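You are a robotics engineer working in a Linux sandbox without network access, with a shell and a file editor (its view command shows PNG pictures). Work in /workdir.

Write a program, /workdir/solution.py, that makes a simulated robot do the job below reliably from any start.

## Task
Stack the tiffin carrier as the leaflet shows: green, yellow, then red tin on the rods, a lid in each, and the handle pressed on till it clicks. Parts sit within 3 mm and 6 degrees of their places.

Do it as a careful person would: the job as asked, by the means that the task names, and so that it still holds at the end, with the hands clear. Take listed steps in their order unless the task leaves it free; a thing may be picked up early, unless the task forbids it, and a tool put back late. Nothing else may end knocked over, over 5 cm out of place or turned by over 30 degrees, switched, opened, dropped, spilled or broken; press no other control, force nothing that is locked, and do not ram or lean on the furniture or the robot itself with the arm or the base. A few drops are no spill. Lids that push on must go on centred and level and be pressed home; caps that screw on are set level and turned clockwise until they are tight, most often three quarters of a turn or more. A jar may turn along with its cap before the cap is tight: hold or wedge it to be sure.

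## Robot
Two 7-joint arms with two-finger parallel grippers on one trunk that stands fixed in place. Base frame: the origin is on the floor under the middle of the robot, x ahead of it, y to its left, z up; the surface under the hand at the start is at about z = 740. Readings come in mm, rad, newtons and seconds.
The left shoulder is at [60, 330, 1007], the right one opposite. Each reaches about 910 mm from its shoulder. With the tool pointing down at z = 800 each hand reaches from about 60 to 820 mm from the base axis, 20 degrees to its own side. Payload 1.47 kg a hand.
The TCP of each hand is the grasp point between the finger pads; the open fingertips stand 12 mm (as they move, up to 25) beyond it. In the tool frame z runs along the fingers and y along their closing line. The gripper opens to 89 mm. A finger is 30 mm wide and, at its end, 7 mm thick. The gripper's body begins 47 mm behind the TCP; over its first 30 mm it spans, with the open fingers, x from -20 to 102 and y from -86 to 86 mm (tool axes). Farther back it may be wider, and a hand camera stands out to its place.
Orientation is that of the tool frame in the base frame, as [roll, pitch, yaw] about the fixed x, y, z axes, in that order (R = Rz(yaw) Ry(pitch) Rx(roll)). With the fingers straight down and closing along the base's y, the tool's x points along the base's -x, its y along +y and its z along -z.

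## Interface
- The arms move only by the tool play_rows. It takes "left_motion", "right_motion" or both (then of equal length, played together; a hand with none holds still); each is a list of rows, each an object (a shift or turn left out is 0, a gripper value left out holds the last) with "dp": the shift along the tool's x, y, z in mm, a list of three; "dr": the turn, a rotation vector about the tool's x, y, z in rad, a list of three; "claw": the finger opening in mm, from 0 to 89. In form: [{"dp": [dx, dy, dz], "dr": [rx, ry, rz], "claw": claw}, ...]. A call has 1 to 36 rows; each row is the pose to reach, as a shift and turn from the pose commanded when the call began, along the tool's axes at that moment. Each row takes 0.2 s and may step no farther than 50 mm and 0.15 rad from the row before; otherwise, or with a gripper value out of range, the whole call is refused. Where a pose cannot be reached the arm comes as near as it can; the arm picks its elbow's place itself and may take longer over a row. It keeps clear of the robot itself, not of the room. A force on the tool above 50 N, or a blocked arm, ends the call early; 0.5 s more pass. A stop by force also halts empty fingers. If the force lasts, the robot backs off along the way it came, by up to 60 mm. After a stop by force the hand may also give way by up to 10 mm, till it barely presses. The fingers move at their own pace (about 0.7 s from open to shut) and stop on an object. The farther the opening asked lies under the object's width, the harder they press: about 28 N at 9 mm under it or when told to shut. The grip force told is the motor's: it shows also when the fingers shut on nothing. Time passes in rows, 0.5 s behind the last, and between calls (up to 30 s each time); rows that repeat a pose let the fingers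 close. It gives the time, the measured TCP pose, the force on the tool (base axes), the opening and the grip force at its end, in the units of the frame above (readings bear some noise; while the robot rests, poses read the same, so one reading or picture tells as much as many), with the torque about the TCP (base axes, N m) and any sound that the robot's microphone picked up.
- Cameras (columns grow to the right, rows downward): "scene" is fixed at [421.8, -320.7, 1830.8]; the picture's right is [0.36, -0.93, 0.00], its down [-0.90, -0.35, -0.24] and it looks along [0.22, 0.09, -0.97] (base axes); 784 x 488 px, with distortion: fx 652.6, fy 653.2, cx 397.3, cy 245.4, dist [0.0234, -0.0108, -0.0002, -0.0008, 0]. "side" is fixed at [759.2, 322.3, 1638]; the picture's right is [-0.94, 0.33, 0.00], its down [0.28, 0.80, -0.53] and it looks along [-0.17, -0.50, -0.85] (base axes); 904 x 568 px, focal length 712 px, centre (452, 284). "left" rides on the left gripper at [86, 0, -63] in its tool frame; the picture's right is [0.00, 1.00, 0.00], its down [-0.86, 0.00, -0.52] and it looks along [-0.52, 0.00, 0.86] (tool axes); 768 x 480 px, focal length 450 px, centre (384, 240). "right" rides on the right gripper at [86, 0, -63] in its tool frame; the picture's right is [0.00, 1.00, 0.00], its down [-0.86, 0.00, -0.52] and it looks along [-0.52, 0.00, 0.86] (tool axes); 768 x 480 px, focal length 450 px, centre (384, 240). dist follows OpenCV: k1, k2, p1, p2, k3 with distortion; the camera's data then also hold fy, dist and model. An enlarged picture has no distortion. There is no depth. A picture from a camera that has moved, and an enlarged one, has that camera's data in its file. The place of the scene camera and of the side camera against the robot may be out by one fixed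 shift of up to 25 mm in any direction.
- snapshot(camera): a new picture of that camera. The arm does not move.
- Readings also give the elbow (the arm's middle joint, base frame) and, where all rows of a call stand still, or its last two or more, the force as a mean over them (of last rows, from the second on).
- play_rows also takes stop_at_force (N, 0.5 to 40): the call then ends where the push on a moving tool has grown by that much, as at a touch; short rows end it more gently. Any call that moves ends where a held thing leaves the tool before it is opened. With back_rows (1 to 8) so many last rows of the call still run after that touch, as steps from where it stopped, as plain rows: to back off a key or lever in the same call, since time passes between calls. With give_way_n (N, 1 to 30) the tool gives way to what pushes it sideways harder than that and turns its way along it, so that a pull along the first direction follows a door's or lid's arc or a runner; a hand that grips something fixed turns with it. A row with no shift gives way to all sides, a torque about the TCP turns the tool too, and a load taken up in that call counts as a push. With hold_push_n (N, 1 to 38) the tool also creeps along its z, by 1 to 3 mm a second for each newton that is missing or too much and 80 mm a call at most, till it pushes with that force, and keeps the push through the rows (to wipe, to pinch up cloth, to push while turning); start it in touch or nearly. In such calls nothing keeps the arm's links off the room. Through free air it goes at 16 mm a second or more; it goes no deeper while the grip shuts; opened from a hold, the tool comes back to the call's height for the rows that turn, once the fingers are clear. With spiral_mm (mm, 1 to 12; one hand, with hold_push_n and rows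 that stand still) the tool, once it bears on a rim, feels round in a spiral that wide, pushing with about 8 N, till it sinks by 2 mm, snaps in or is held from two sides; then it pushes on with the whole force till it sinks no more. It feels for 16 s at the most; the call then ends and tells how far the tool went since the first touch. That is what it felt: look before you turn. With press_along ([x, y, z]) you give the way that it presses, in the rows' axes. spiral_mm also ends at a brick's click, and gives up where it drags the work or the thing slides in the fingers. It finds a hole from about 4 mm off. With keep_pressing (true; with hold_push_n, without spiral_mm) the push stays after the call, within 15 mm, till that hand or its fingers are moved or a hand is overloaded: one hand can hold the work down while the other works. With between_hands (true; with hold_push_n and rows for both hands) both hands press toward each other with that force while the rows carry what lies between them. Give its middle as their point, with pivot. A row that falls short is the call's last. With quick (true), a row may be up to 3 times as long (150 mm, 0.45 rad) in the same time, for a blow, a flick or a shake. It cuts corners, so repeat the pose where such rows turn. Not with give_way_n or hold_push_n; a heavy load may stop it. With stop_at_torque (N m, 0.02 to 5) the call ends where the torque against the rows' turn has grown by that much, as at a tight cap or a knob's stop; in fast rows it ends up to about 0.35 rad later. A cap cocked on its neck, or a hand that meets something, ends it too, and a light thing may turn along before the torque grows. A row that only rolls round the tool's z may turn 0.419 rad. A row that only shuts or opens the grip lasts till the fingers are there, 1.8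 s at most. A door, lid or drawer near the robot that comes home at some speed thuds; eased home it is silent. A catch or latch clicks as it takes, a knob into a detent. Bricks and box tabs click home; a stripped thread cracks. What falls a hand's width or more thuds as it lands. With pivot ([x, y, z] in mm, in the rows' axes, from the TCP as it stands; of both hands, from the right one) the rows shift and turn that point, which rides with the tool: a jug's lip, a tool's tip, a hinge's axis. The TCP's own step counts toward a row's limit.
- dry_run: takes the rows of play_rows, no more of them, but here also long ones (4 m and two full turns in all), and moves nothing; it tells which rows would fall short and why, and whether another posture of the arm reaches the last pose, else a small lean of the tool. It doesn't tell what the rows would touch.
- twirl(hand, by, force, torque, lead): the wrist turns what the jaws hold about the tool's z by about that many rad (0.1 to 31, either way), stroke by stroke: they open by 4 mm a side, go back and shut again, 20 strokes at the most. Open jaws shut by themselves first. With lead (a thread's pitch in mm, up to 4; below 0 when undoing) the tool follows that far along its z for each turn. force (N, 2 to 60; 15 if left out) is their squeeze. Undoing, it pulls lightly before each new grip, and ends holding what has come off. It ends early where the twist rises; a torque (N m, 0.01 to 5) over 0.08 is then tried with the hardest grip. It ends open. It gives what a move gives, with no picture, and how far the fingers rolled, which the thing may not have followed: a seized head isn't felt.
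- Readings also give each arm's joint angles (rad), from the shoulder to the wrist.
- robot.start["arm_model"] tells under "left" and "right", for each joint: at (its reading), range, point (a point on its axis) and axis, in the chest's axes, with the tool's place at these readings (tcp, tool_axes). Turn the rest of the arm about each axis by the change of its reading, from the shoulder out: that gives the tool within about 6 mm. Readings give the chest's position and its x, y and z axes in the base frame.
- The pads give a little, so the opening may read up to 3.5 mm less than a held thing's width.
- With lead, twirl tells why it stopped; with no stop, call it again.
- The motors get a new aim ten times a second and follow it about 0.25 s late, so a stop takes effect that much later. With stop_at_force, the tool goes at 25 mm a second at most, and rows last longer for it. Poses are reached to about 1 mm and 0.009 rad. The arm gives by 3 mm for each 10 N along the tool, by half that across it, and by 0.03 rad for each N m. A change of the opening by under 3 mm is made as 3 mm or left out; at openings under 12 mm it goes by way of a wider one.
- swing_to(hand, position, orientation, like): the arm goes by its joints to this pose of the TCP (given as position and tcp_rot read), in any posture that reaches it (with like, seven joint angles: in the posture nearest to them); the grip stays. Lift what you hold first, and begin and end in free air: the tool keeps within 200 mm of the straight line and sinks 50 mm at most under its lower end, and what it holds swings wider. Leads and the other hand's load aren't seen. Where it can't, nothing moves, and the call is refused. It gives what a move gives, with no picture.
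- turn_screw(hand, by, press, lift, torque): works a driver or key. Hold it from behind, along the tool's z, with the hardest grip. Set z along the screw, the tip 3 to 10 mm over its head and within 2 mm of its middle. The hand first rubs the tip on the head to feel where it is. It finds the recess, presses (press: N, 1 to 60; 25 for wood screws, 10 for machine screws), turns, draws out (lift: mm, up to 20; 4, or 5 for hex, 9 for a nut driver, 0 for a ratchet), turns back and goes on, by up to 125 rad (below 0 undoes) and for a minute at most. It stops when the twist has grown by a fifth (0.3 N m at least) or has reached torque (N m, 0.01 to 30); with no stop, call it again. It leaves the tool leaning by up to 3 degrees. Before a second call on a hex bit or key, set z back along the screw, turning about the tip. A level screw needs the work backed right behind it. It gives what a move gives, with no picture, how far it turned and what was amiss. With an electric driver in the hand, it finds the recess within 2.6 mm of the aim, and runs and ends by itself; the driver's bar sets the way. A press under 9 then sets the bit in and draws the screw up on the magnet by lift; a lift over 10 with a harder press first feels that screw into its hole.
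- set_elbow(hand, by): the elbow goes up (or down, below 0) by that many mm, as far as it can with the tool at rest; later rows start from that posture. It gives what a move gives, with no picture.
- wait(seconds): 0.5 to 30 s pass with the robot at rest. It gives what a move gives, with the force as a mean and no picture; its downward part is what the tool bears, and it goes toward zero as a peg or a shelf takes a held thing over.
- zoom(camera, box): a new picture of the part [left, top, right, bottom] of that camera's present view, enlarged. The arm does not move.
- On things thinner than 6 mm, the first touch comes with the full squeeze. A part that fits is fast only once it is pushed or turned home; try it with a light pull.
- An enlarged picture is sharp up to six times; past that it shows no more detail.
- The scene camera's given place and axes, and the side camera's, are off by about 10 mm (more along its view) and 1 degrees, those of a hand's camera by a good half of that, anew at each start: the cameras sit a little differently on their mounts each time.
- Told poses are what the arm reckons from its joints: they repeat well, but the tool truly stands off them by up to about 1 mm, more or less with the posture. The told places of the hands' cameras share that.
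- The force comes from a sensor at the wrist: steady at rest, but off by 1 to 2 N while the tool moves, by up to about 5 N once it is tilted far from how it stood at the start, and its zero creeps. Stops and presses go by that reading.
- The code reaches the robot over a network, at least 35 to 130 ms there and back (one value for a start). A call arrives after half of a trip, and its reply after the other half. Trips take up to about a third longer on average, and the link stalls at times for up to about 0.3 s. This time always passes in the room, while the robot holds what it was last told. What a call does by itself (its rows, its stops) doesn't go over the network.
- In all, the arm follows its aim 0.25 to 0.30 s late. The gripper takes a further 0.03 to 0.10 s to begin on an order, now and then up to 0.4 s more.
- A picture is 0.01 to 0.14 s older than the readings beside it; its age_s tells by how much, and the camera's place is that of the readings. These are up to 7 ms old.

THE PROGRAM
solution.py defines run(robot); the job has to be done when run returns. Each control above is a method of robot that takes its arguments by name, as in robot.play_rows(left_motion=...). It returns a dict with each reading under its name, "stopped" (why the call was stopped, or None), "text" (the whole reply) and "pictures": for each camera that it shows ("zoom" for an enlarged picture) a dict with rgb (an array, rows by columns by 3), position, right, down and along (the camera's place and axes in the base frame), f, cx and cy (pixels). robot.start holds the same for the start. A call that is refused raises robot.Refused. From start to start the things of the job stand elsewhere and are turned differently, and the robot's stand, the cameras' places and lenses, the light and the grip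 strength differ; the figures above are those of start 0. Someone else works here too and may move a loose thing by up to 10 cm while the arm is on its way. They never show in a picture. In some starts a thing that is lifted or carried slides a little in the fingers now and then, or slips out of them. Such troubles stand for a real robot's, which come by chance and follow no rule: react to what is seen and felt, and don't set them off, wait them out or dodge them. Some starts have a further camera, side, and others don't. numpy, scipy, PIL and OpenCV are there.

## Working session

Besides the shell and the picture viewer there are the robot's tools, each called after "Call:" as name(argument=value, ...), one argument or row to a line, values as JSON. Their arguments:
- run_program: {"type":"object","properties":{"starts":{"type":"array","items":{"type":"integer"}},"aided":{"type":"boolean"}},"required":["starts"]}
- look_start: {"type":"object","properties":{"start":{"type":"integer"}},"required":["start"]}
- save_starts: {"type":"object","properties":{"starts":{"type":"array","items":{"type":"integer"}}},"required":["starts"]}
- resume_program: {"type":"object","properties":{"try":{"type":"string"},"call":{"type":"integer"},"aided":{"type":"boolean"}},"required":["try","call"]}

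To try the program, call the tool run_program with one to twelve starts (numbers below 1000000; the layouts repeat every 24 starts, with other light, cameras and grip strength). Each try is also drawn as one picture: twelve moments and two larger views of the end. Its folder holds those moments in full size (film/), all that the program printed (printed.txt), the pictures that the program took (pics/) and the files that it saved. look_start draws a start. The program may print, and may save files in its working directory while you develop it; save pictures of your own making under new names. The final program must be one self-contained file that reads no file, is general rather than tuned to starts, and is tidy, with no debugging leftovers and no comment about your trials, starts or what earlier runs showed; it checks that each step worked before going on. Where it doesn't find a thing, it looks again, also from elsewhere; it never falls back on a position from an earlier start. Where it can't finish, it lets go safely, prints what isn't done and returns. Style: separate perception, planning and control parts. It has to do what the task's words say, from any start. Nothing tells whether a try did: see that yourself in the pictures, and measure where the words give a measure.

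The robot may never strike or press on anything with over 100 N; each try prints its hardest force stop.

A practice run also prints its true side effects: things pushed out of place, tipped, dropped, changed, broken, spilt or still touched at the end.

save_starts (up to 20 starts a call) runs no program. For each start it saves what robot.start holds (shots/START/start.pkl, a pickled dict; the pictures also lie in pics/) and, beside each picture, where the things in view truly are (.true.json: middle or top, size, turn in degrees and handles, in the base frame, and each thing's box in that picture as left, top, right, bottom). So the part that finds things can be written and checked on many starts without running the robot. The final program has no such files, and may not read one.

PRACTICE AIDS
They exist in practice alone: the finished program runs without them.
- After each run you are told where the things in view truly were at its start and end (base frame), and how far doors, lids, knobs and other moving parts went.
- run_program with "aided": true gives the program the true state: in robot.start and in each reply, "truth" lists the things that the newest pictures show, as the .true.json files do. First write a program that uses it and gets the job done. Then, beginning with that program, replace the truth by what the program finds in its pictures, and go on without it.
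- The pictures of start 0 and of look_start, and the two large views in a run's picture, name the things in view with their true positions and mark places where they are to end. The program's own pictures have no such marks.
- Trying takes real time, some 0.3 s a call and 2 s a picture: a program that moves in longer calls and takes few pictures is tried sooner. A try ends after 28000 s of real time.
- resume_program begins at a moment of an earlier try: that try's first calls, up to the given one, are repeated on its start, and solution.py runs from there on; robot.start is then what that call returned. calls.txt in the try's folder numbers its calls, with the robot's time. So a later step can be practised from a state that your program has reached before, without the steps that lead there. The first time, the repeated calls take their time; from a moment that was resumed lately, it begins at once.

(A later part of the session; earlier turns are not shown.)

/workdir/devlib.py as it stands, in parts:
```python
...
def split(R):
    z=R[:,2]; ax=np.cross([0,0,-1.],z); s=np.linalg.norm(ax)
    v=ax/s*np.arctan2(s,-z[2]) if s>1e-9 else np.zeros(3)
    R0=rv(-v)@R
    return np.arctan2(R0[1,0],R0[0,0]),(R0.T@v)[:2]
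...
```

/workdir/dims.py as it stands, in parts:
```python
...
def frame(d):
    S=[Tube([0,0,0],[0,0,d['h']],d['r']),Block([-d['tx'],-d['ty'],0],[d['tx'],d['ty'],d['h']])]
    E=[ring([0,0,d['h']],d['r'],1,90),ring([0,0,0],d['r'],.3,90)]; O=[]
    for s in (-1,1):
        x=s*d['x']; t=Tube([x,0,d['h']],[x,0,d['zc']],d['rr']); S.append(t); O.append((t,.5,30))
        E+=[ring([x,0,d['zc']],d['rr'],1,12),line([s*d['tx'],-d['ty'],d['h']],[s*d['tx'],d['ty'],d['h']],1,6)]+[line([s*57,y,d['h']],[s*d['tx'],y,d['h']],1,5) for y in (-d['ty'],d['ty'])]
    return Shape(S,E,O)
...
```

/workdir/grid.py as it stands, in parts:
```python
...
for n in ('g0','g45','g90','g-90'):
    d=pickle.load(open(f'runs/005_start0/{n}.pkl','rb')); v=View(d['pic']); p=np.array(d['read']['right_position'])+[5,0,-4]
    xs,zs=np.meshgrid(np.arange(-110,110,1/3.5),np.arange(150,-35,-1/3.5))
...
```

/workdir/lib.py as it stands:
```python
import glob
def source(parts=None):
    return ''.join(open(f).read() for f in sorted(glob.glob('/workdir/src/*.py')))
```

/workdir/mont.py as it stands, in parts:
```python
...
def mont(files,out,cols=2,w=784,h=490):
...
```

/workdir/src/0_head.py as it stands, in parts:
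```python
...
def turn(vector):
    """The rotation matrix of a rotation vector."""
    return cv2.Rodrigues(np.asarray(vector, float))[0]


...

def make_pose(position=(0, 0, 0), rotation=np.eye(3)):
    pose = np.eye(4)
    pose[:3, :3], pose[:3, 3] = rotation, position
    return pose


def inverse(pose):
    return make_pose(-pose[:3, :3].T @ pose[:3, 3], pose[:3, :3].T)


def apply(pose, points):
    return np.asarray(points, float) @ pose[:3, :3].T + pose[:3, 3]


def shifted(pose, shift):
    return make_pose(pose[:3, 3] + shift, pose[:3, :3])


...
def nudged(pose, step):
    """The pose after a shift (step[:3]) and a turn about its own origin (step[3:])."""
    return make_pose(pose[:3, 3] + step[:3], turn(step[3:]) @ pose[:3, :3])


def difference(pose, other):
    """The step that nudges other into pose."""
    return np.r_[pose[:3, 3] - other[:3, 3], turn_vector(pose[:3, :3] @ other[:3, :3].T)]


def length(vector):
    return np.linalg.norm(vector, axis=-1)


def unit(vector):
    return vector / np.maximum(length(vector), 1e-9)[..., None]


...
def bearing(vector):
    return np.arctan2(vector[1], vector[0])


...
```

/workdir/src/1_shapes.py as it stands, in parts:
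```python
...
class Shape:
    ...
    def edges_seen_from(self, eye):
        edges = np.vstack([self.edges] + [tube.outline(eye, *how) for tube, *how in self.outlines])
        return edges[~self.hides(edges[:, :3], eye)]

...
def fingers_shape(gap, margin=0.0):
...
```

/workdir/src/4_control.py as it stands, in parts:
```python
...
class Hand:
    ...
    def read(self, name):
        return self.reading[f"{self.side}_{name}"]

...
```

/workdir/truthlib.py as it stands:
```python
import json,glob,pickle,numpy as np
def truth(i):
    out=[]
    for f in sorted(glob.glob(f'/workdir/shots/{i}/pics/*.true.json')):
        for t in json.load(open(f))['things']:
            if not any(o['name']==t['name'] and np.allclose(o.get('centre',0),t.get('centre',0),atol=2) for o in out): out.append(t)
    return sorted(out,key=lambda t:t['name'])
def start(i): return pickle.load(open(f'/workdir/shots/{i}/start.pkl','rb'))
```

View /workdir/pics/m.png

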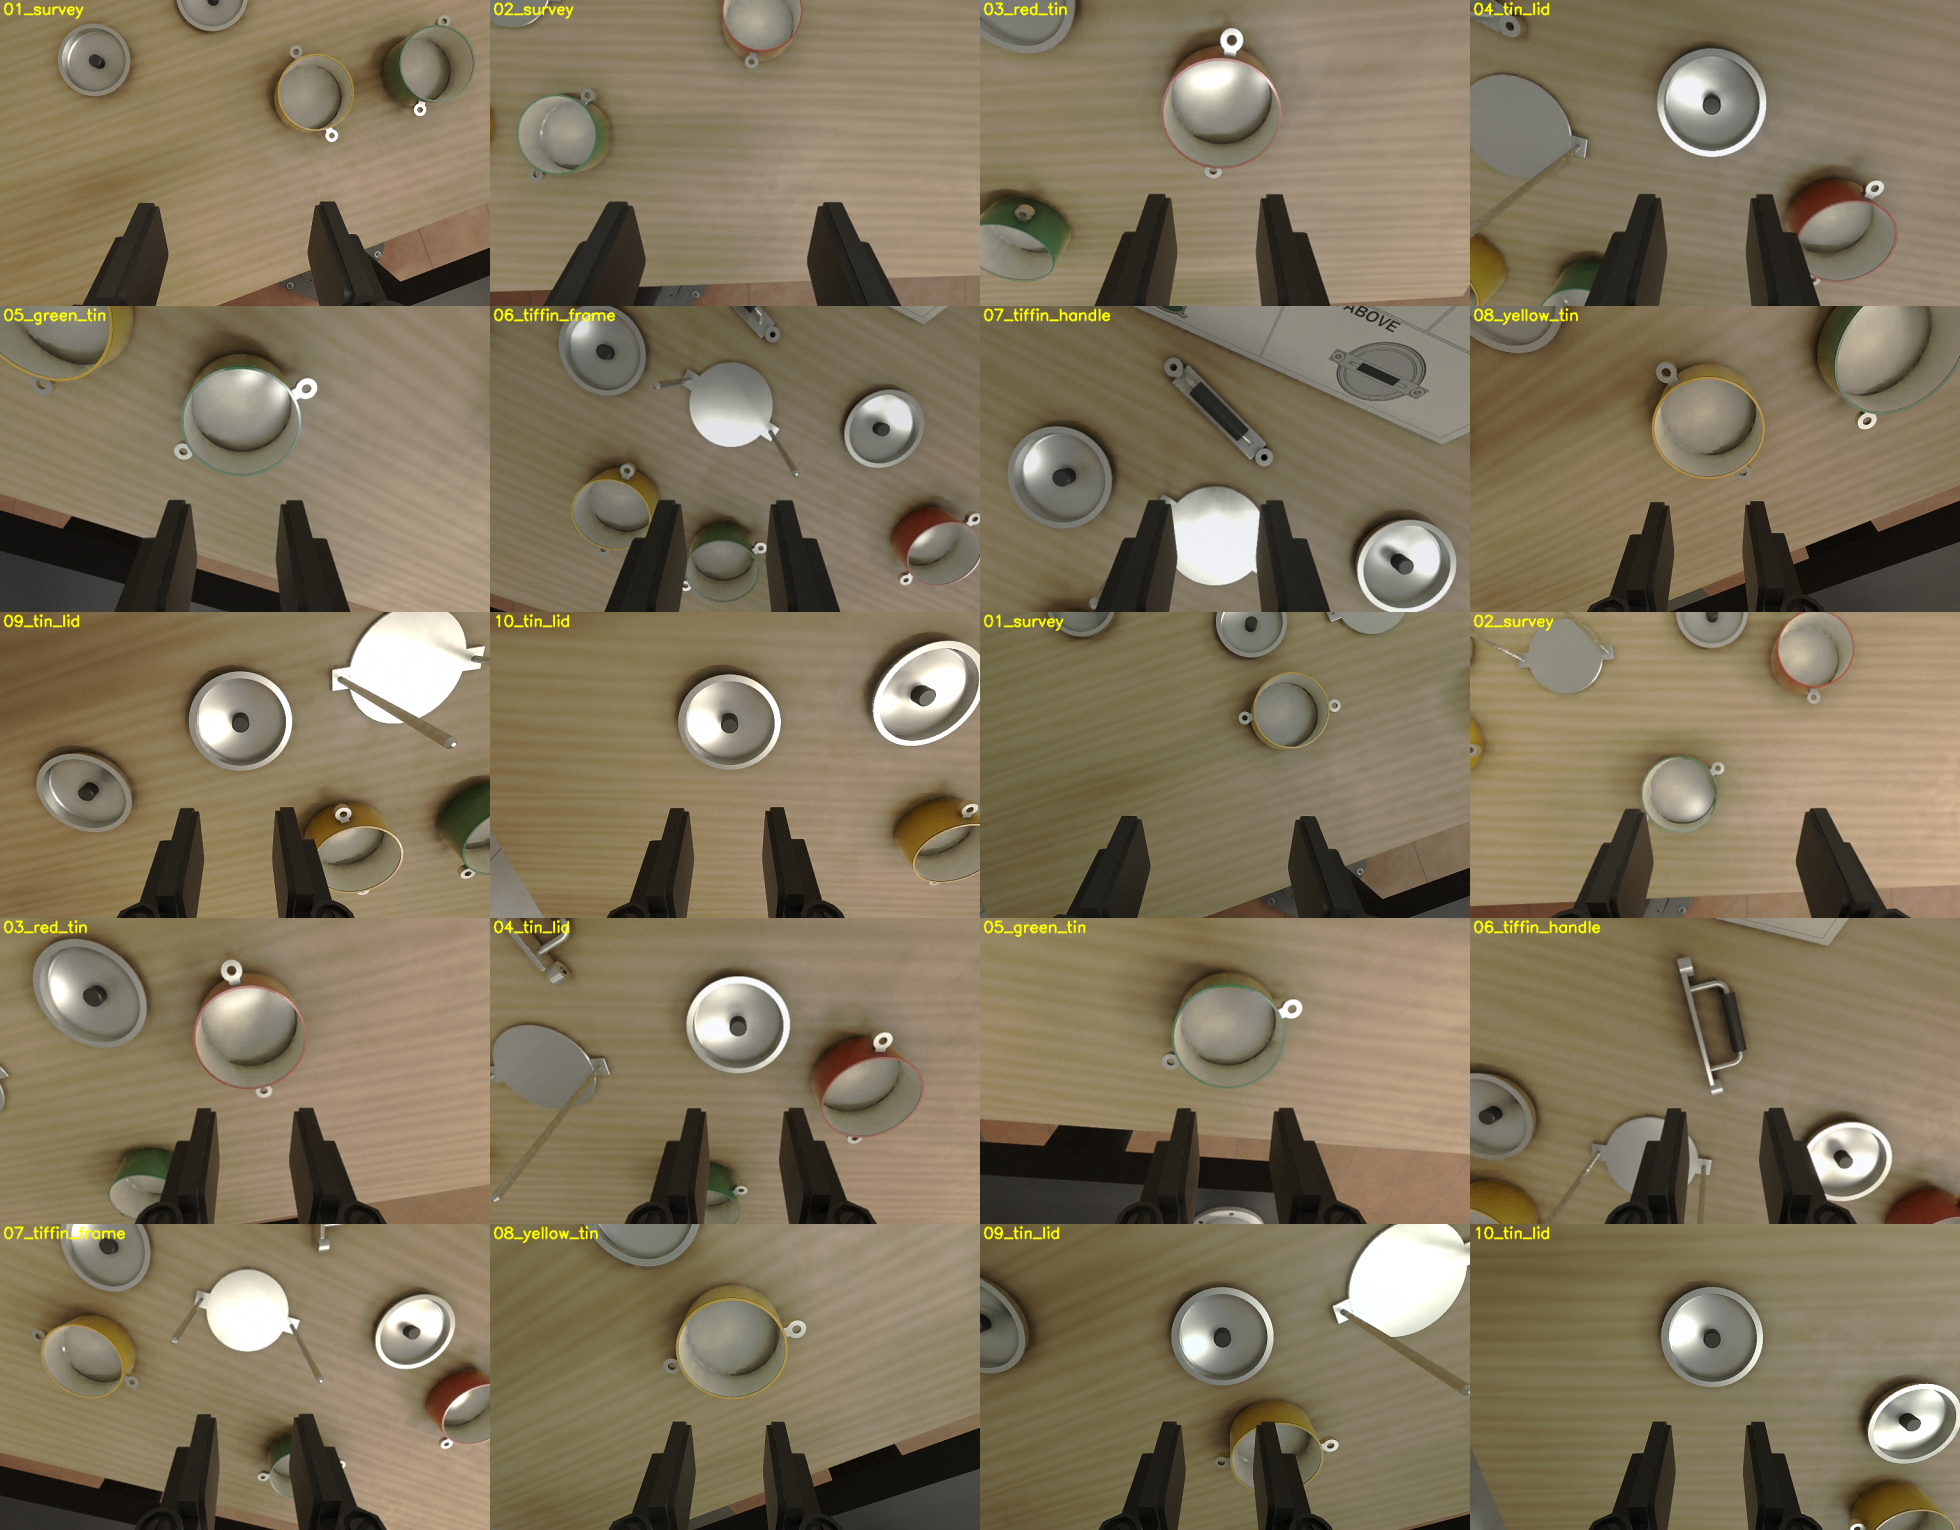

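```bash
cd /workdir && cat > src/2_perception.py <<'E'
# ======================================================================================= perception

GOOD_MATCH = 0.6
MAP_CORNER, MAP_SIZE, MAP_STEP = np.array([180.0, -850.0]), (600, 960), 1.5


@dataclass
class Part:
    """A shape at a pose; match is the share of its edges that the last picture bore out."""

    name: str
    shape: Shape
    pose: np.ndarray
    match: float = 0.0

    @property
    def kind(self):
        return self.name.split()[-1]

    @property
    def points(self):
        return apply(self.pose, self.shape.points)

    def at(self, pose, match=0.0):
        return Part(self.name, self.shape, pose, match)

    def hides(self, points, eye):
        own = inverse(self.pose)
        return self.shape.hides(apply(own, points), apply(own, eye))


class View:
    """A picture of a hand camera. The mount is the camera's true pose in its told frame."""

    def __init__(self, picture, mount, tool, gap):
        axes = np.array([picture["right"], picture["down"], picture["along"]]).T
        self.told = make_pose(picture["position"], Rotation.from_matrix(axes).as_matrix())
        self.camera = self.told @ mount
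        self.eye = self.camera[:3, 3]
        self.focal, self.centre = picture["f"], np.array([picture["cx"], picture["cy"]]) - 0.5
        self.fingers = Part("fingers", fingers_shape(gap, margin=3), tool)
        self.rgb = picture["rgb"].astype(np.float32)
        self.rgb *= 120 / max(np.median(self.rgb), 1)
        red, green, blue = cv2.split(self.rgb)
        self.channels = cv2.merge([
            cv2.GaussianBlur(0.3 * red + 0.59 * green + 0.11 * blue, (0, 0), 0.7),
            cv2.GaussianBlur(1.2 * (red - green), (0, 0), 1.0),
            cv2.GaussianBlur((red + green) / 2 - blue, (0, 0), 1.0)])
        self.slopes = slopes_of(self.channels)

    def project(self, points):
        seen = apply(inverse(self.camera), points)
        return seen[:, :2] / np.maximum(seen[:, 2:], 1) * self.focal + self.centre

    def shows(self, points, others=()):
        """Which points are in the picture, and behind neither the fingers nor the other parts."""
        pixels = self.project(points)
        shown = np.all((pixels > 3) & (pixels < np.array(self.rgb.shape[1::-1]) - 4), axis=1)
        for other in (self.fingers, *others):
            shown &= ~other.hides(points, self.eye)
        return shown

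    def colours(self, points):
        columns, rows = np.round(self.project(points)).astype(int).T
        return self.rgb[rows, columns]

    def from_above(self, image, height):
        """The image as it falls on the level plane at this height; columns run along x."""
        lens = np.array([[self.focal, 0, self.centre[0]], [0, self.focal, self.centre[1]], Z])
        plane = np.c_[X * MAP_STEP, Y * MAP_STEP, np.r_[MAP_CORNER, height] - self.eye]
        return cv2.warpPerspective(image, lens @ self.camera[:3, :3].T @ plane, MAP_SIZE,
                                   flags=cv2.INTER_LINEAR | cv2.WARP_INVERSE_MAP,
                                   borderMode=cv2.BORDER_REPLICATE)

    def nearest_edges(self, points, directions, spread):
        """Looks across each edge sample for a like edge in the picture, within about spread px.

        Gives each sample's normal in the picture, how far along it the edge is, and a weight.
        """
        pixels = self.project(points)
        normals = unit(self.project(points + 0.1 * directions) - pixels)[:, ::-1] * [1, -1]
        step = max(0.5, spread / 8)
        offsets = step * np.arange(-int((2.5 * spread + 1) / step), (2.5 * spread + 1) / step)
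        grid = (pixels[:, None] + offsets[:, None] * normals[:, None]).astype(np.float32)
        right, down = (cv2.remap(slope, grid, None, cv2.INTER_CUBIC) for slope in self.slopes)
        across = length(right * normals[:, None, :1] + down * normals[:, None, 1:])
        along = length(right * normals[:, None, 1:] - down * normals[:, None, :1])[:, 1:-1]
        before, here, after = across[:, :-2], across[:, 1:-1], across[:, 2:]
        peak = (here > before) & (here >= after) & (here > 1.5 * along)
        bend = np.minimum(before - 2 * here + after, -1e-6)
        where = offsets[1:-1] + step * np.where(peak, 0.5 * (before - after) / bend, 0)
        votes = peak * here ** 2 / (here ** 2 + 16) * np.exp(-0.5 * (where / spread) ** 2)
        total = votes.sum(1)
        return normals, (votes * where).sum(1) / (total + 1e-9), 1.3 * total / (total + 0.3)


def slopes_of(image):
    return [cv2.Scharr(image, -1, dx, 1 - dx, scale=1 / 32) for dx in (1, 0)]


def visible_edges(view, part, others):
    """Points, directions and weights of the part's edge samples that the view shows."""
    edges = part.shape.edges_seen_from(apply(inverse(part.pose), view.eye))
    edges = edges[view.shows(apply(part.pose, edges[:, :3]), others)]
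    return apply(part.pose, edges[:, :3]), edges[:, 3:6] @ part.pose[:3, :3].T, edges[:, 6]


def doubt(sideways, height, tilt, yaw):
    """How far off a pose may be, from mm and degrees, for each figure of a step."""
    return np.array([sideways, sideways, height, tilt * DEGREE, tilt * DEGREE, yaw * DEGREE])


def fit(view, part, leeway, others=(), search=3.0):
    """Moves the part till its edges lie on the picture's, looking about search mm around."""
    guess, stiffness, match = part.pose, (1.5 / leeway) ** 2, 0.0
    for spread in [*np.geomspace(search, 0.35, 10), 0.35, 0.35]:
        points, directions, weights = visible_edges(view, part, others)
        if weights.sum() < 25:
            return part.at(guess)
        seen = apply(inverse(view.camera), points)
        scale = view.focal / seen[:, 2:]
        normals, offsets, found = view.nearest_edges(points, directions,
                                                     max(spread * np.median(scale), 0.8))
        pull = np.c_[normals, -(normals * seen[:, :2]).sum(1) / seen[:, 2]] * scale
        pull = pull @ view.camera[:3, :3].T
        rates = np.c_[pull, np.cross(points - part.pose[:3, 3], pull)]
        weighted = rates.T * weights * found
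        step = np.linalg.solve(weighted @ rates + np.diag(stiffness),
                               weighted @ offsets + stiffness * difference(guess, part.pose))
        match = (found * weights ** 2).sum() / ((weights ** 2).sum() + 5)
        part = part.at(nudged(part.pose, step))
    return part.at(part.pose, match)


def best_yaw(view, part):
    """The part turned about its axis to where its ears or tabs show."""
    edges = part.shape.edges
    edges = edges[(edges[:, 6] == SHARP) & (abs(edges[:, 0]) > BASE_RADIUS)]
    poses = [part.pose @ make_pose(rotation=turn(Z * yaw)) for yaw in np.arange(0, 180, 2) * DEGREE]
    points = np.vstack([apply(pose, edges[:, :3]) for pose in poses])
    directions = np.vstack([edges[:, 3:6] @ pose[:3, :3].T for pose in poses])
    found = view.nearest_edges(points, directions, 1.5)[2]
    return part.at(poses[found.reshape(len(poses), -1).sum(1).argmax()])


def peaks(response, least, most):
    """Rows and columns of the highest local maxima of a map."""
    rows, columns = np.nonzero((response == maximum_filter(response, 21)) & (response > least))
    return sorted(zip(rows, columns), key=lambda peak: -response[peak])[:most]


def map_point(row, column, height):
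    return np.r_[MAP_CORNER + MAP_STEP * np.array([column, row]), height]


def kernel_grid(radius):
    """The map's points around its origin, as complex numbers."""
    steps = np.arange(-int(radius / MAP_STEP), int(radius / MAP_STEP) + 1) * MAP_STEP
    return steps + 1j * steps[:, None]


def round_guesses(view, kind, floor):
    """Where level circles show that could be the top edge of a tin, a lid or the frame's base."""
    radius, height = {"tin": (RADIUS - 1, TIN_HEIGHT), "lid": (RADIUS, LID_HEIGHT),
                      "frame": (BASE_RADIUS, BASE_HEIGHT)}[kind]
    along_x, along_y = slopes_of(view.from_above(view.channels, floor + height))
    grain = ((along_x + 1j * along_y) ** 2).sum(2)
    grain /= abs(grain) + 25
    grid = kernel_grid(radius + 6)
    band = np.exp(-0.5 * ((abs(grid) - radius) / 1.5) ** 2)
    kernel = band / band.sum() * np.exp(2j * np.angle(grid))
    response = cv2.filter2D(grain.real, -1, kernel.real) + cv2.filter2D(grain.imag, -1, kernel.imag)
    return [Part(kind, SHAPES[kind], make_pose(map_point(*peak, floor)))
            for peak in peaks(response, 0.2, 7)]


def handle_guesses(view, floor):
    """Handles, upright and lying on either side, wherever a dark bar like the grip shows."""
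    red = np.log(np.clip(view.from_above(view.rgb[:, :, 0], floor + GRIP_HEIGHT / 2), 50, 150))
    yaws, responses = np.arange(0, 180, 10) * DEGREE, []
    for yaw in yaws:
        grid = kernel_grid(46) * np.exp(-1j * yaw)
        bar = (abs(grid.real) < 30) & (abs(grid.imag) < GRIP_RADIUS)
        around = (abs(grid.real) < 42) & (abs(grid.imag) < 2 * GRIP_RADIUS) & ~bar
        responses.append(cv2.filter2D(red, -1, around / around.sum() - bar / bar.sum()))
    responses, guesses = np.array(responses), []
    for row, column in peaks(responses.max(0), 0.3, 12):
        spot = map_point(row, column, floor + GRIP_HEIGHT / 2)
        if not view.shows(spot[None])[0]:
            continue
        ray, yaw = spot - view.eye, yaws[responses[:, row, column].argmax()]
        for roll, height in ((0, GRIP_HEIGHT), (LYING_ROLL, GRIP_RADIUS), (-LYING_ROLL, GRIP_RADIUS)):
            grip = view.eye + ray * (floor + height - view.eye[2]) / ray[2]
            pose = make_pose(grip, turn(Z * yaw) @ turn(X * roll)) @ make_pose(-Z * GRIP_HEIGHT)
            guesses.append(Part("handle", SHAPES["handle"], pose))
    return guesses[:9]


E
cat > dev.py <<'E'
import sys,glob,pickle,time,json
sys.path.insert(0,'/workdir')
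import lib
exec(lib.source())
np.set_printoptions(precision=2,suppress=True,linewidth=200)
cv2.setNumThreads(1)
def load(f,mount=np.eye(4)):
    q=pickle.load(open(f,'rb'))
    if 'read' in q:
        r,s=q['read'],q['cam']; q['side']=s; q['tool']=make_pose(r[s+'_position'],Rotation.from_euler('xyz',r[s+'_tcp_rot']).as_matrix()); q['gap']=r[s+'_finger_gap']
    v=View(q['pic'],q.get('mount',mount),q['tool'],q['gap']); v.q=q; v.file=f; return v
KIND={'tin lid':'lid','tiffin frame':'frame','tiffin handle':'handle'}
MID={'tin':24,'lid':8.3,'frame':87,'handle':24}
def nearest_truth(p,T):
    c=apply(p.pose,[0,0,MID[p.kind]])
    T=[t for t in T if KIND.get(t['name'],'tin')==p.kind]
    if not T: return None,np.full(3,999.),0
    t=min(T,key=lambda t:length(c-t['centre']))
    dy=0 if p.kind=='lid' else (bearing(p.pose[:3,0])/DEGREE-t['yaw']+90)%180-90
    return t,c-t['centre'],dy
def draw(v,parts,others=(),zoom=None,text=''):
    im=np.clip(v.rgb[:,:,::-1],0,255).astype(np.uint8).copy(); M=np.array([[1.,0,0],[0,1,0]])
    if zoom is not None:
        uv=v.project(visible_edges(v,zoom,())[0]); c=(uv.min(0)+uv.max(0))/2; s=min(np.array([730,450])/np.ptp(uv,axis=0)); M=np.array([[s,0,384-s*c[0]],[0,s,240-s*c[1]]])
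        im=cv2.warpAffine(im,M,(768,480),flags=cv2.INTER_CUBIC)
    for p in parts:
        P,D,W=visible_edges(v,p,[o for o in others if o is not p])
        if not len(P): continue
        sc=np.median(v.focal/apply(inverse(v.camera),P)[:,2])
        f=v.nearest_edges(P,D,max(.8,.35*sc))[2]; uv=v.project(P)@M[:,:2].T+M[:,2]
        for u,w,k in zip(uv,W,f): cv2.circle(im,tuple(np.round(u*16).astype(int)),24 if w==1 else 12,(0,255,0) if k>.5 else (0,0,255),-1,cv2.LINE_AA,4)
        cv2.putText(im,f'{p.name} {p.match:.2f}',tuple(uv.mean(0).astype(int)),0,.7,(255,255,0),2)
    cv2.putText(im,'/'.join(v.file.split('/')[-2:])[:-4]+' '+text,(5,470),0,.7,(0,255,255),2)
    return im
def show(ims,cols=3,w=640):
    from mont import mont
    mont(ims,'/workdir/pics/m.png',cols,w,int(w*.625))
E
cat > t_det.py <<'E'
from dev import *
from multiprocessing import Pool
from truthlib import truth
def work(f):
    v=load(f); T=truth(int(f.split('start')[1].split('/')[0])); out=[]; t0=time.time()
    for kind in ('tin','lid','frame','handle'):
        G=handle_guesses(v,TABLE) if kind=='handle' else round_guesses(v,kind,TABLE)
        for rank,g in enumerate(G):
            if kind in('tin','frame'): g=best_yaw(v,fit(v,g,doubt(5,5,1,.01),search=2))
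            p=fit(v,g,doubt(5,5,1.5,8),search=3 if kind=='handle' else 2)
            t,e,dy=nearest_truth(p,T)
            ok=length(e[:2])<15 and abs(dy)<4 and (kind!='handle' or abs(np.arccos(p.pose[2,2])/DEGREE-t['tilt'])<20)
            sh=v.shows(p.points).mean()
            out.append((f,kind,rank,ok,p.match,p.pose,e,dy,sh,t['name'],tuple(t['centre'])))
    vis=[]
    for t in T:
        k=KIND.get(t['name'],'tin'); P=make_pose(t['centre'],turn(Z*t['yaw']*DEGREE)@turn(X*t['tilt']*DEGREE))@make_pose(-Z*MID[k])
        vis.append((f,t['name'],tuple(t['centre']),v.shows(apply(P,SHAPES[k].points)).mean()))
    return out,vis,time.time()-t0
if __name__=='__main__':
    R=Pool(2).map(work,sorted(glob.glob('runs/013_*/*.pkl')))
    pickle.dump(R,open('det.pkl','wb')); print('time',np.mean([r[2] for r in R]))
    O=[o for r in R for o in r[0]]; V=[o for r in R for o in r[1]]
    for name in ('green tin','yellow tin','red tin','tin lid','tiffin frame','tiffin handle'):
        b=sorted((round(max([o[4] for o in O if o[0]==f and o[10]==c and o[3]],default=0),2),f[9:-4]) for f,n,c,s in V if n==name and s>.9)
        print(name,len(b),'median',b[len(b)//2][0],[(float(a),c) for a,c in b[:6]])
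    for kind in ('tin','lid','frame','handle'):
        b=sorted(((round(o[4],2),o[0][9:-4],round(o[8],1),round(o[5][2,3]),round(length(o[6][:2]))) for o in O if o[1]==kind and not o[3]),reverse=True)
        print('FALSE',kind,len(b),[tuple(float(x) if not isinstance(x,str) else x for x in a) for a in b[:8]])
E
export OMP_NUM_THREADS=1 OPENBLAS_NUM_THREADS=1; time python3 t_det.py
```

```text
time 1.3709765553474427
green tin 33 median 0.9 [(0.78, 'start18/07_tiffin_frame'), (0.78, 'start20/03_red_tin'), (0.79, 'start16/07_tiffin_frame'), (0.79, 'start20/06_tiffin_frame'), (0.8, 'start14/03_red_tin'), (0.81, 'start3/03_red_tin')]
yellow tin 33 median 0.93 [(0.45, 'start8/09_yellow_tin'), (0.73, 'start11/10_tin_lid'), (0.84, 'start19/07_tiffin_frame'), (0.87, 'start18/07_tiffin_frame'), (0.89, 'start1/08_tin_lid'), (0.89, 'start20/07_tiffin_handle')]
red tin 23 median 0.92 [(0.85, 'start1/02_survey'), (0.87, 'start20/02_survey'), (0.87, 'start3/06_tiffin_frame'), (0.88, 'start4/02_survey'), (0.89, 'start1/04_green_tin'), (0.89, 'start16/02_survey')]
tin lid 75 median 0.9 [(0.0, 'start3/07_tiffin_handle'), (0.3, 'start8/08_tin_lid'), (0.41, 'start11/10_tin_lid'), (0.41, 'start7/09_tin_lid'), (0.41, 'start7/10_tin_lid'), (0.42, 'start8/10_tin_lid')]
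tiffin frame 14 median 0.85 [(0.81, 'start11/02_survey'), (0.82, 'start11/06_tiffin_frame'), (0.83, 'start3/06_tiffin_frame'), (0.84, 'start1/02_survey'), (0.84, 'start1/06_tiffin_frame'), (0.84, 'start16/07_tiffin_frame')]
tiffin handle 18 median 0.78 [(0.0, 'start20/09_tin_lid'), (0.0, 'start4/08_tin_lid'), (0.0, 'start8/06_tiffin_handle'), (0.43, 'start11/07_tiffin_handle'), (0.47, 'start20/07_tiffin_handle'), (0.75, 'start18/06_tiffin_handle')]
FALSE tin 595 [(0.88, 'start8/10_tin_lid', 0.5, 746.0, 39.0), (0.75, 'start8/01_survey', 0.5, 750.0, 18.0), (0.69, 'start18/01_survey', 0.3, 740.0, 10.0), (0.6, 'start11/08_tin_lid', 0.5, 737.0, 21.0), (0.6, 'start1/05_tin_lid', 0.6, 738.0, 163.0), (0.59, 'start14/01_survey', 0.4, 739.0, 105.0), (0.58, 'start3/07_tiffin_handle', 0.3, 740.0, 218.0), (0.57, 'start11/04_tin_lid', 0.6, 745.0, 8.0)]
FALSE lid 605 [(0.61, 'start11/07_tiffin_handle', 0.2, 739.0, 171.0), (0.58, 'start8/08_tin_lid', 0.8, 744.0, 16.0), (0.58, 'start20/06_tiffin_frame', 0.3, 743.0, 162.0), (0.57, 'start19/02_survey', 0.3, 743.0, 237.0), (0.55, 'start7/02_survey', 0.1, 740.0, 223.0), (0.55, 'start18/08_tin_lid', 0.2, 740.0, 289.0), (0.54, 'start7/02_survey', 0.3, 742.0, 233.0), (0.54, 'start11/02_survey', 0.3, 739.0, 178.0)]
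FALSE frame 658 [(0.81, 'start7/06_tiffin_frame', 0.3, 742.0, 253.0), (0.77, 'start20/09_tin_lid', 0.2, 741.0, 346.0), (0.76, 'start3/06_tiffin_frame', 0.3, 744.0, 255.0), (0.74, 'start23/02_survey', 0.7, 734.0, 271.0), (0.72, 'start4/05_tiffin_frame', 0.2, 730.0, 222.0), (0.72, 'start1/05_tin_lid', 0.3, 743.0, 186.0), (0.71, 'start16/01_survey', 0.6, 749.0, 176.0), (0.68, 'start4/05_tiffin_frame', 0.4, 742.0, 453.0)]
FALSE handle 533 [(0.71, 'start4/08_tin_lid', 1.0, 734.0, 15.0), (0.66, 'start3/03_red_tin', 0.1, 755.0, 462.0), (0.56, 'start20/02_survey', 0.1, 753.0, 653.0), (0.55, 'start23/07_tiffin_frame', 0.2, 754.0, 597.0), (0.55, 'start16/08_yellow_tin', 0.2, 755.0, 427.0), (0.53, 'start14/01_survey', 0.1, 752.0, 230.0), (0.51, 'start16/01_survey', 0.1, 751.0, 451.0), (0.5, 'start14/05_green_tin', 0.8, 753.0, 457.0)]
real	1m24.664s
user	2m41.239s
sys	0m4.275s
```

```bash
cd /workdir && cat > t_show.py <<'E'
from dev import *
R=pickle.load(open('det.pkl','rb')); O=[o for r in R for o in r[0]]
ims=[]
for a in sys.argv[1:]:
    f,kind=a.split(':'); f=glob.glob(f'runs/013_start{f}*.pkl')[0]; v=load(f)
    c=sorted([o for o in O if o[0]==f and o[1]==kind and o[8]>.4],key=lambda o:-o[4])[:3]
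    ims.append(draw(v,[Part(kind,SHAPES[kind],o[5],o[4]) for o in c]))
    for o in c: print(a,round(o[4],2),o[6],round(o[7]))
show(ims)
E
python3 t_show.py 8/09:tin 7/09:lid 3/07:lid 8/06:handle 11/07:handle 20/07:handle 23/02:frame 14/05:handle 20/09:handle
```

```text
8/09:tin 0.45 [-5.52  0.11 10.96] -4
8/09:tin 0.17 [-177.45   54.88    0.65] -13
7/09:lid 0.51 [-0.6  -1.57  3.02] 0
7/09:lid 0.41 [3.26 1.03 1.05] 0
7/09:lid 0.34 [-210.12  -70.54    2.29] 0
3/07:lid 0.55 [1.06 2.13 5.55] 0
3/07:lid 0.47 [-1.15 16.45 -1.41] 0
3/07:lid 0.17 [   8.88 -163.87    1.81] 0
11/07:handle 0.43 [-10.41  -9.33  -7.39] -1
11/07:handle 0.4 [-2.28 -2.46 -2.1 ] 4
11/07:handle 0.34 [-10.9  -31.04  -1.5 ] 0
20/07:handle 0.47 [-5.37  4.26 -6.75] 2
20/07:handle 0.25 [-237.86  121.31   -1.05] 21
20/07:handle 0.23 [-36.02  10.31  -2.67] 3
23/02:frame 0.79 [-0.46 -3.03 -4.4 ] 0
23/02:frame 0.74 [-216.02 -163.55   -6.03] 13
23/02:frame 0.58 [  -1.92 -381.1    -5.22] 5
14/05:handle 0.5 [-457.41    5.67    0.96] 0
14/05:handle 0.49 [-456.23  -38.6     1.08] -1
14/05:handle 0.28 [-429.46  -16.41   14.85] -2
20/09:handle 0.39 [-1.72 -2.88 -4.93] -4
20/09:handle 0.22 [-7.04 18.64  6.86] -7
20/09:handle 0.21 [-31.29   9.3    0.6 ] -5
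```

View /workdir/pics/m.png

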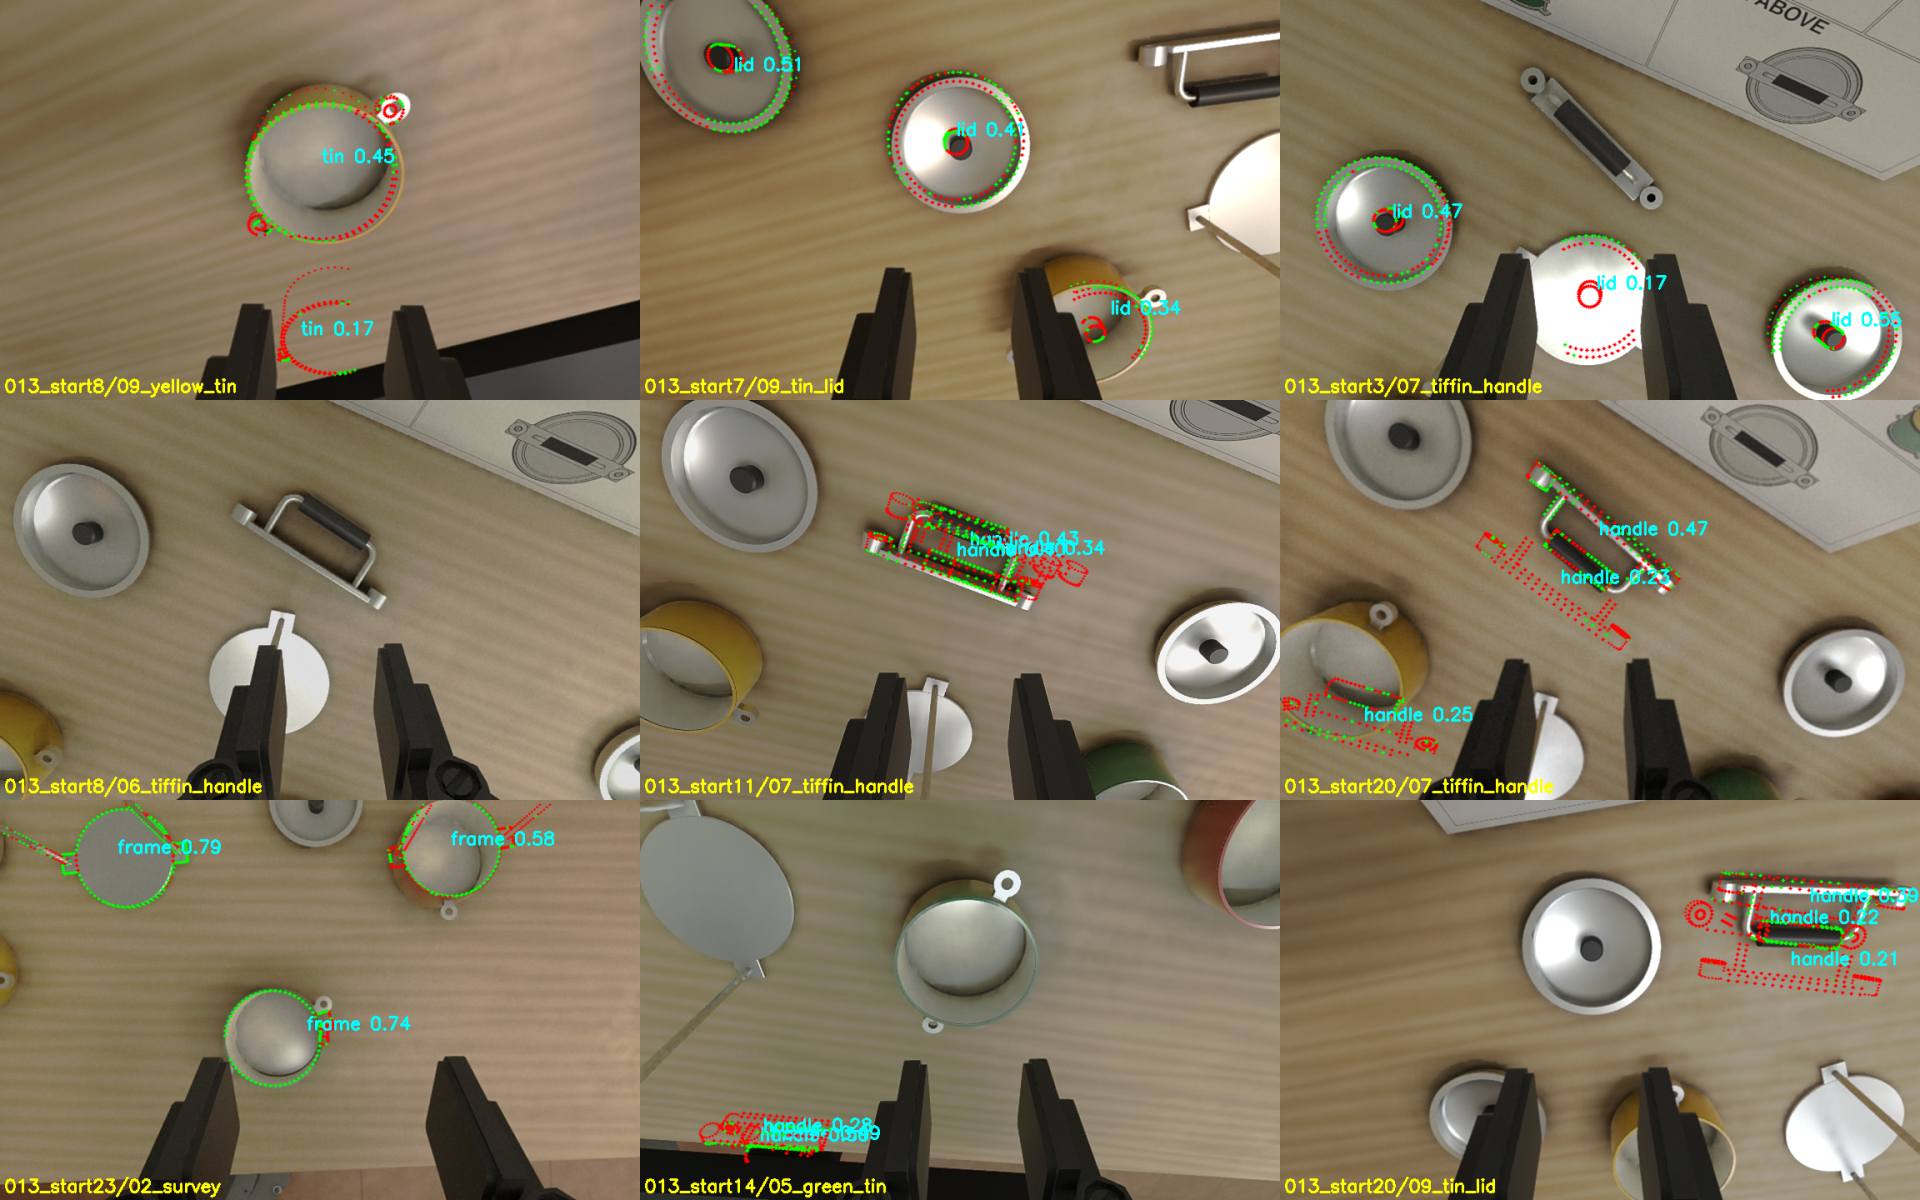

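```bash
cd /workdir && python3 - <<'E'
s=open('src/2_perception.py').read()
s=s.replace("""        self.slopes = slopes_of(self.channels)
""","""        self.slopes, self.edge_maps = slopes_of(self.channels), {}
""")
s=s.replace("""    def nearest_edges(self""",'''    def edge_map(self, spread):
        """How near each pixel is to an edge, within spread px, in one layer for each direction."""
        if spread not in self.edge_maps:
            grain = grain_of(self.slopes)
            grain *= cv2.Canny(*((16 * slope).astype(np.int16) for slope in self.slopes), 20, 20) > 0
            layers = [np.clip(3 * (grain * np.exp(-2j * np.pi * layer / LAYERS)).real
                              - 1.8 * abs(grain), 0, 1) for layer in range(LAYERS)]
            layers = cv2.GaussianBlur(np.dstack(layers).astype(np.float32), (0, 0), spread)
            self.edge_maps[spread] = np.minimum(2.5 * spread * layers, 1)
        return self.edge_maps[spread]

    def normals(self, points, directions):
        return unit(self.project(points + 0.1 * directions) - self.project(points))[:, ::-1] * [1, -1]

    def nearest_edges(self''')
s=s.replace("""        pixels = self.project(points)
        normals = unit(self.project(points + 0.1 * directions) - pixels)[:, ::-1] * [1, -1]
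""","""        pixels, normals = self.project(points), self.normals(points, directions)
""")
s=s.replace("GOOD_MATCH = 0.6\n","GOOD_MATCH, LAYERS = 0.6, 8\n")
s=s.replace("""def visible_edges(""",'''def grain_of(slopes):
    """Edges as complex numbers: twice the normal's angle, and a strength from 0 to 1."""
    grain = ((slopes[0] + 1j * slopes[1]) ** 2).sum(2)
    return grain / (abs(grain) + 20)


def visible_edges(''')
a=s.index("def fit("); b=s.index("def peaks(")
s=s[:a]+'''def steps_within(limit, step):
    return step * np.arange(-int(limit / step), int(limit / step) + 1)


def search(view, part, leeway, others=()):
    """The best of all distances, yaws and sideways shifts within twice the leeway."""
    points, directions, weights = visible_edges(view, part, others)
    if not len(points):
        return part
    ray = points.mean(0) - view.eye
    scale = view.focal / (ray @ view.camera[:3, 2])
    spread = int(np.clip(round(0.8 * scale), 2, 4))
    edge_map, reach = view.edge_map(spread), steps_within(2 * leeway[0] * scale, spread)
    shifts = np.array(list(itertools.product(reach, reach)))
    angle_step, best = spread / scale / RADIUS, (-np.inf, None)
    for depth, yaw in itertools.product(steps_within(2 * leeway[2], angle_step * length(ray)),
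                                        steps_within(2 * leeway[5], angle_step)):
        pose = nudged(part.pose, np.r_[unit(ray) * depth, Z * yaw])
        change = pose @ inverse(part.pose)
        moved = apply(change, points)
        layer = np.round(bearing(view.normals(moved, directions @ change[:3, :3].T).T)
                         * LAYERS / np.pi).astype(int) % LAYERS
        columns, rows = (np.round(view.project(moved)).astype(int) + shifts[:, None]).T
        index = np.ravel_multi_index((rows, columns, layer[:, None]), edge_map.shape, mode="clip")
        scores = weights @ edge_map.take(index) / weights.sum()
        if scores.max() > best[0]:
            best = scores.max(), shifted(pose, view.camera[:3, :2] @ shifts[scores.argmax()] / scale)
    return part.at(best[1])


def fit(view, part, leeway, others=()):
    """The part moved, within about the leeway, till its edges lie on the picture's."""
    guess, stiffness, match = part.pose, (1.5 / leeway) ** 2, 0.0
    part = search(view, part, leeway, others)
    for spread in (1.4, 1.2, 1.0, 0.8, 0.6, 0.5, 0.4, 0.35, 0.35):
        points, directions, weights = visible_edges(view, part, others)
        if weights.sum() < 25:
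            return part.at(guess)
        seen = apply(inverse(view.camera), points)
        scale = view.focal / seen[:, 2:]
        normals, offsets, found = view.nearest_edges(points, directions,
                                                     max(spread * np.median(scale), 0.8))
        pull = np.c_[normals, -(normals * seen[:, :2]).sum(1) / seen[:, 2]] * scale
        pull = pull @ view.camera[:3, :3].T
        rates = np.c_[pull, np.cross(points - part.pose[:3, 3], pull)]
        weighted = rates.T * weights * found
        step = np.linalg.solve(weighted @ rates + np.diag(stiffness),
                               weighted @ offsets + stiffness * difference(guess, part.pose))
        match = (found * weights ** 2).sum() / ((weights ** 2).sum() + 5)
        part = part.at(nudged(part.pose, step))
    return part.at(part.pose, match)


'''+s[b:]
a=s.index("def round_guesses("); b=s.index("def handle_guesses(")
s=s[:a]+'''def round_guesses(view, kind, floor):
    """Where level circles show that could be the top edges of a tin, a lid or the frame's base."""
    radii, height = {"tin": ([51], TIN_HEIGHT), "lid": ([46, 52], LID_HEIGHT),
                     "frame": ([BASE_RADIUS], BASE_HEIGHT)}[kind]
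    grain = grain_of(slopes_of(view.from_above(view.channels, floor + height)))
    grid = kernel_grid(max(radii) + 6)
    band = sum(np.exp(-0.5 * ((abs(grid) - radius) / 2) ** 2) for radius in radii)
    kernel = band / band.sum() * np.exp(2j * np.angle(grid))
    response = cv2.filter2D(grain.real, -1, kernel.real) + cv2.filter2D(grain.imag, -1, kernel.imag)
    guesses = [Part(kind, SHAPES[kind], make_pose(map_point(*peak, floor)))
               for peak in peaks(response, 0.18, 7)]
    guesses = [search(view, guess, doubt(4, 7, 0, 0)) for guess in guesses
               if view.shows(guess.points).mean() > 0.4]
    return [search(view, guess, doubt(1, 0, 0, 0 if kind == "lid" else 45)) for guess in guesses]


'''+s[b:]
s=s.replace("""    red = np.log(np.clip(view.from_above(view.rgb[:, :, 0], floor + GRIP_HEIGHT / 2), 50, 150))
""","""    warmth = view.from_above(2 * view.rgb[:, :, 0] - view.rgb[:, :, 2], floor + GRIP_HEIGHT / 2)
    warmth = np.log(np.clip(warmth, 60, 140))
""").replace("cv2.filter2D(red,","cv2.filter2D(warmth,").replace("responses.max(0), 0.3, 12","responses.max(0), 0.2, 12")
s=s.replace("np.arange(-int(radius / MAP_STEP), int(radius / MAP_STEP) + 1) * MAP_STEP","steps_within(radius, MAP_STEP)")
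s=s.replace("step * np.arange(-int((2.5 * spread + 1) / step), (2.5 * spread + 1) / step)","steps_within(2.5 * spread + 1, step)")
open('src/2_perception.py','w').write(s)
s=open('t_det.py').read()
s=s.replace("""            if kind in('tin','frame'): g=best_yaw(v,fit(v,g,doubt(5,5,1,.01),search=2))
            p=fit(v,g,doubt(5,5,1.5,8),search=3 if kind=='handle' else 2)
""","""            p=fit(v,g,doubt(4,7,1.5,4) if kind=='handle' else doubt(2,4,1.5,1))
""").replace("and not o[3]),reverse","and not o[3] and o[8]>.5),reverse")
open('t_det.py','w').write(s)
E
export OMP_NUM_THREADS=1 OPENBLAS_NUM_THREADS=1; time python3 t_det.py
```

```text
time 1.0913115302721659
green tin 33 median 0.9 [(0.65, 'start3/02_survey'), (0.75, 'start20/03_red_tin'), (0.78, 'start18/07_tiffin_frame'), (0.78, 'start20/06_tiffin_frame'), (0.78, 'start3/03_red_tin'), (0.79, 'start14/03_red_tin')]
yellow tin 33 median 0.93 [(0.0, 'start8/09_yellow_tin'), (0.7, 'start11/01_survey'), (0.73, 'start11/10_tin_lid'), (0.84, 'start19/07_tiffin_frame'), (0.86, 'start18/07_tiffin_frame'), (0.89, 'start20/07_tiffin_handle')]
red tin 23 median 0.92 [(0.84, 'start3/06_tiffin_frame'), (0.86, 'start1/02_survey'), (0.87, 'start20/02_survey'), (0.88, 'start4/02_survey'), (0.89, 'start16/02_survey'), (0.89, 'start18/04_tin_lid')]
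tin lid 75 median 0.9 [(0.47, 'start11/07_tiffin_handle'), (0.53, 'start8/01_survey'), (0.54, 'start8/08_tin_lid'), (0.56, 'start7/07_tiffin_handle'), (0.66, 'start11/10_tin_lid'), (0.84, 'start18/06_tiffin_handle')]
tiffin frame 14 median 0.85 [(0.81, 'start7/06_tiffin_frame'), (0.82, 'start1/02_survey'), (0.82, 'start11/02_survey'), (0.83, 'start3/06_tiffin_frame'), (0.84, 'start18/07_tiffin_frame'), (0.84, 'start23/07_tiffin_frame')]
tiffin handle 18 median 0.82 [(0.72, 'start20/07_tiffin_handle'), (0.76, 'start14/06_tiffin_handle'), (0.76, 'start18/06_tiffin_handle'), (0.76, 'start20/09_tin_lid'), (0.78, 'start14/08_tin_lid'), (0.78, 'start7/07_tiffin_handle')]
FALSE tin 313 [(0.86, 'start8/10_tin_lid', 0.5, 742.0, 47.0), (0.8, 'start8/07_tiffin_frame', 0.9, 738.0, 15.0), (0.78, 'start8/04_tin_lid', 0.6, 740.0, 15.0), (0.67, 'start4/06_tin_lid', 0.6, 744.0, 4.0), (0.64, 'start8/03_red_tin', 0.5, 731.0, 7.0), (0.64, 'start1/03_red_tin', 0.6, 740.0, 2.0), (0.62, 'start14/10_tin_lid', 0.7, 735.0, 6.0), (0.62, 'start11/07_tiffin_handle', 0.8, 747.0, 3.0)]
FALSE lid 310 [(0.57, 'start19/01_survey', 0.6, 741.0, 327.0), (0.55, 'start16/02_survey', 1.0, 744.0, 229.0), (0.53, 'start8/02_survey', 1.0, 740.0, 187.0), (0.5, 'start7/06_tiffin_frame', 0.8, 742.0, 313.0), (0.5, 'start7/05_green_tin', 1.0, 726.0, 323.0), (0.5, 'start7/03_red_tin', 1.0, 742.0, 216.0), (0.5, 'start4/02_survey', 1.0, 738.0, 208.0), (0.5, 'start23/01_survey', 1.0, 740.0, 149.0)]
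FALSE frame 246 [(0.7, 'start16/06_tiffin_handle', 0.6, 748.0, 190.0), (0.67, 'start7/03_red_tin', 0.5, 733.0, 224.0), (0.67, 'start16/01_survey', 0.7, 736.0, 362.0), (0.66, 'start4/08_tin_lid', 0.6, 733.0, 381.0), (0.66, 'start3/06_tiffin_frame', 0.6, 740.0, 188.0), (0.66, 'start20/05_green_tin', 0.7, 748.0, 405.0), (0.65, 'start7/06_tiffin_frame', 0.7, 730.0, 257.0), (0.65, 'start19/07_tiffin_frame', 0.7, 739.0, 245.0)]
FALSE handle 405 [(0.51, 'start14/05_green_tin', 0.8, 753.0, 457.0), (0.49, 'start23/08_yellow_tin', 0.7, 756.0, 565.0), (0.48, 'start23/08_yellow_tin', 0.9, 756.0, 555.0), (0.47, 'start3/08_yellow_tin', 0.8, 757.0, 542.0), (0.47, 'start3/08_yellow_tin', 0.7, 757.0, 541.0), (0.47, 'start1/05_tin_lid', 0.6, 760.0, 14.0), (0.46, 'start3/08_yellow_tin', 0.5, 741.0, 594.0), (0.45, 'start1/03_red_tin', 0.5, 755.0, 609.0)]
real	1m7.523s
user	2m9.413s
sys	0m2.535s
```

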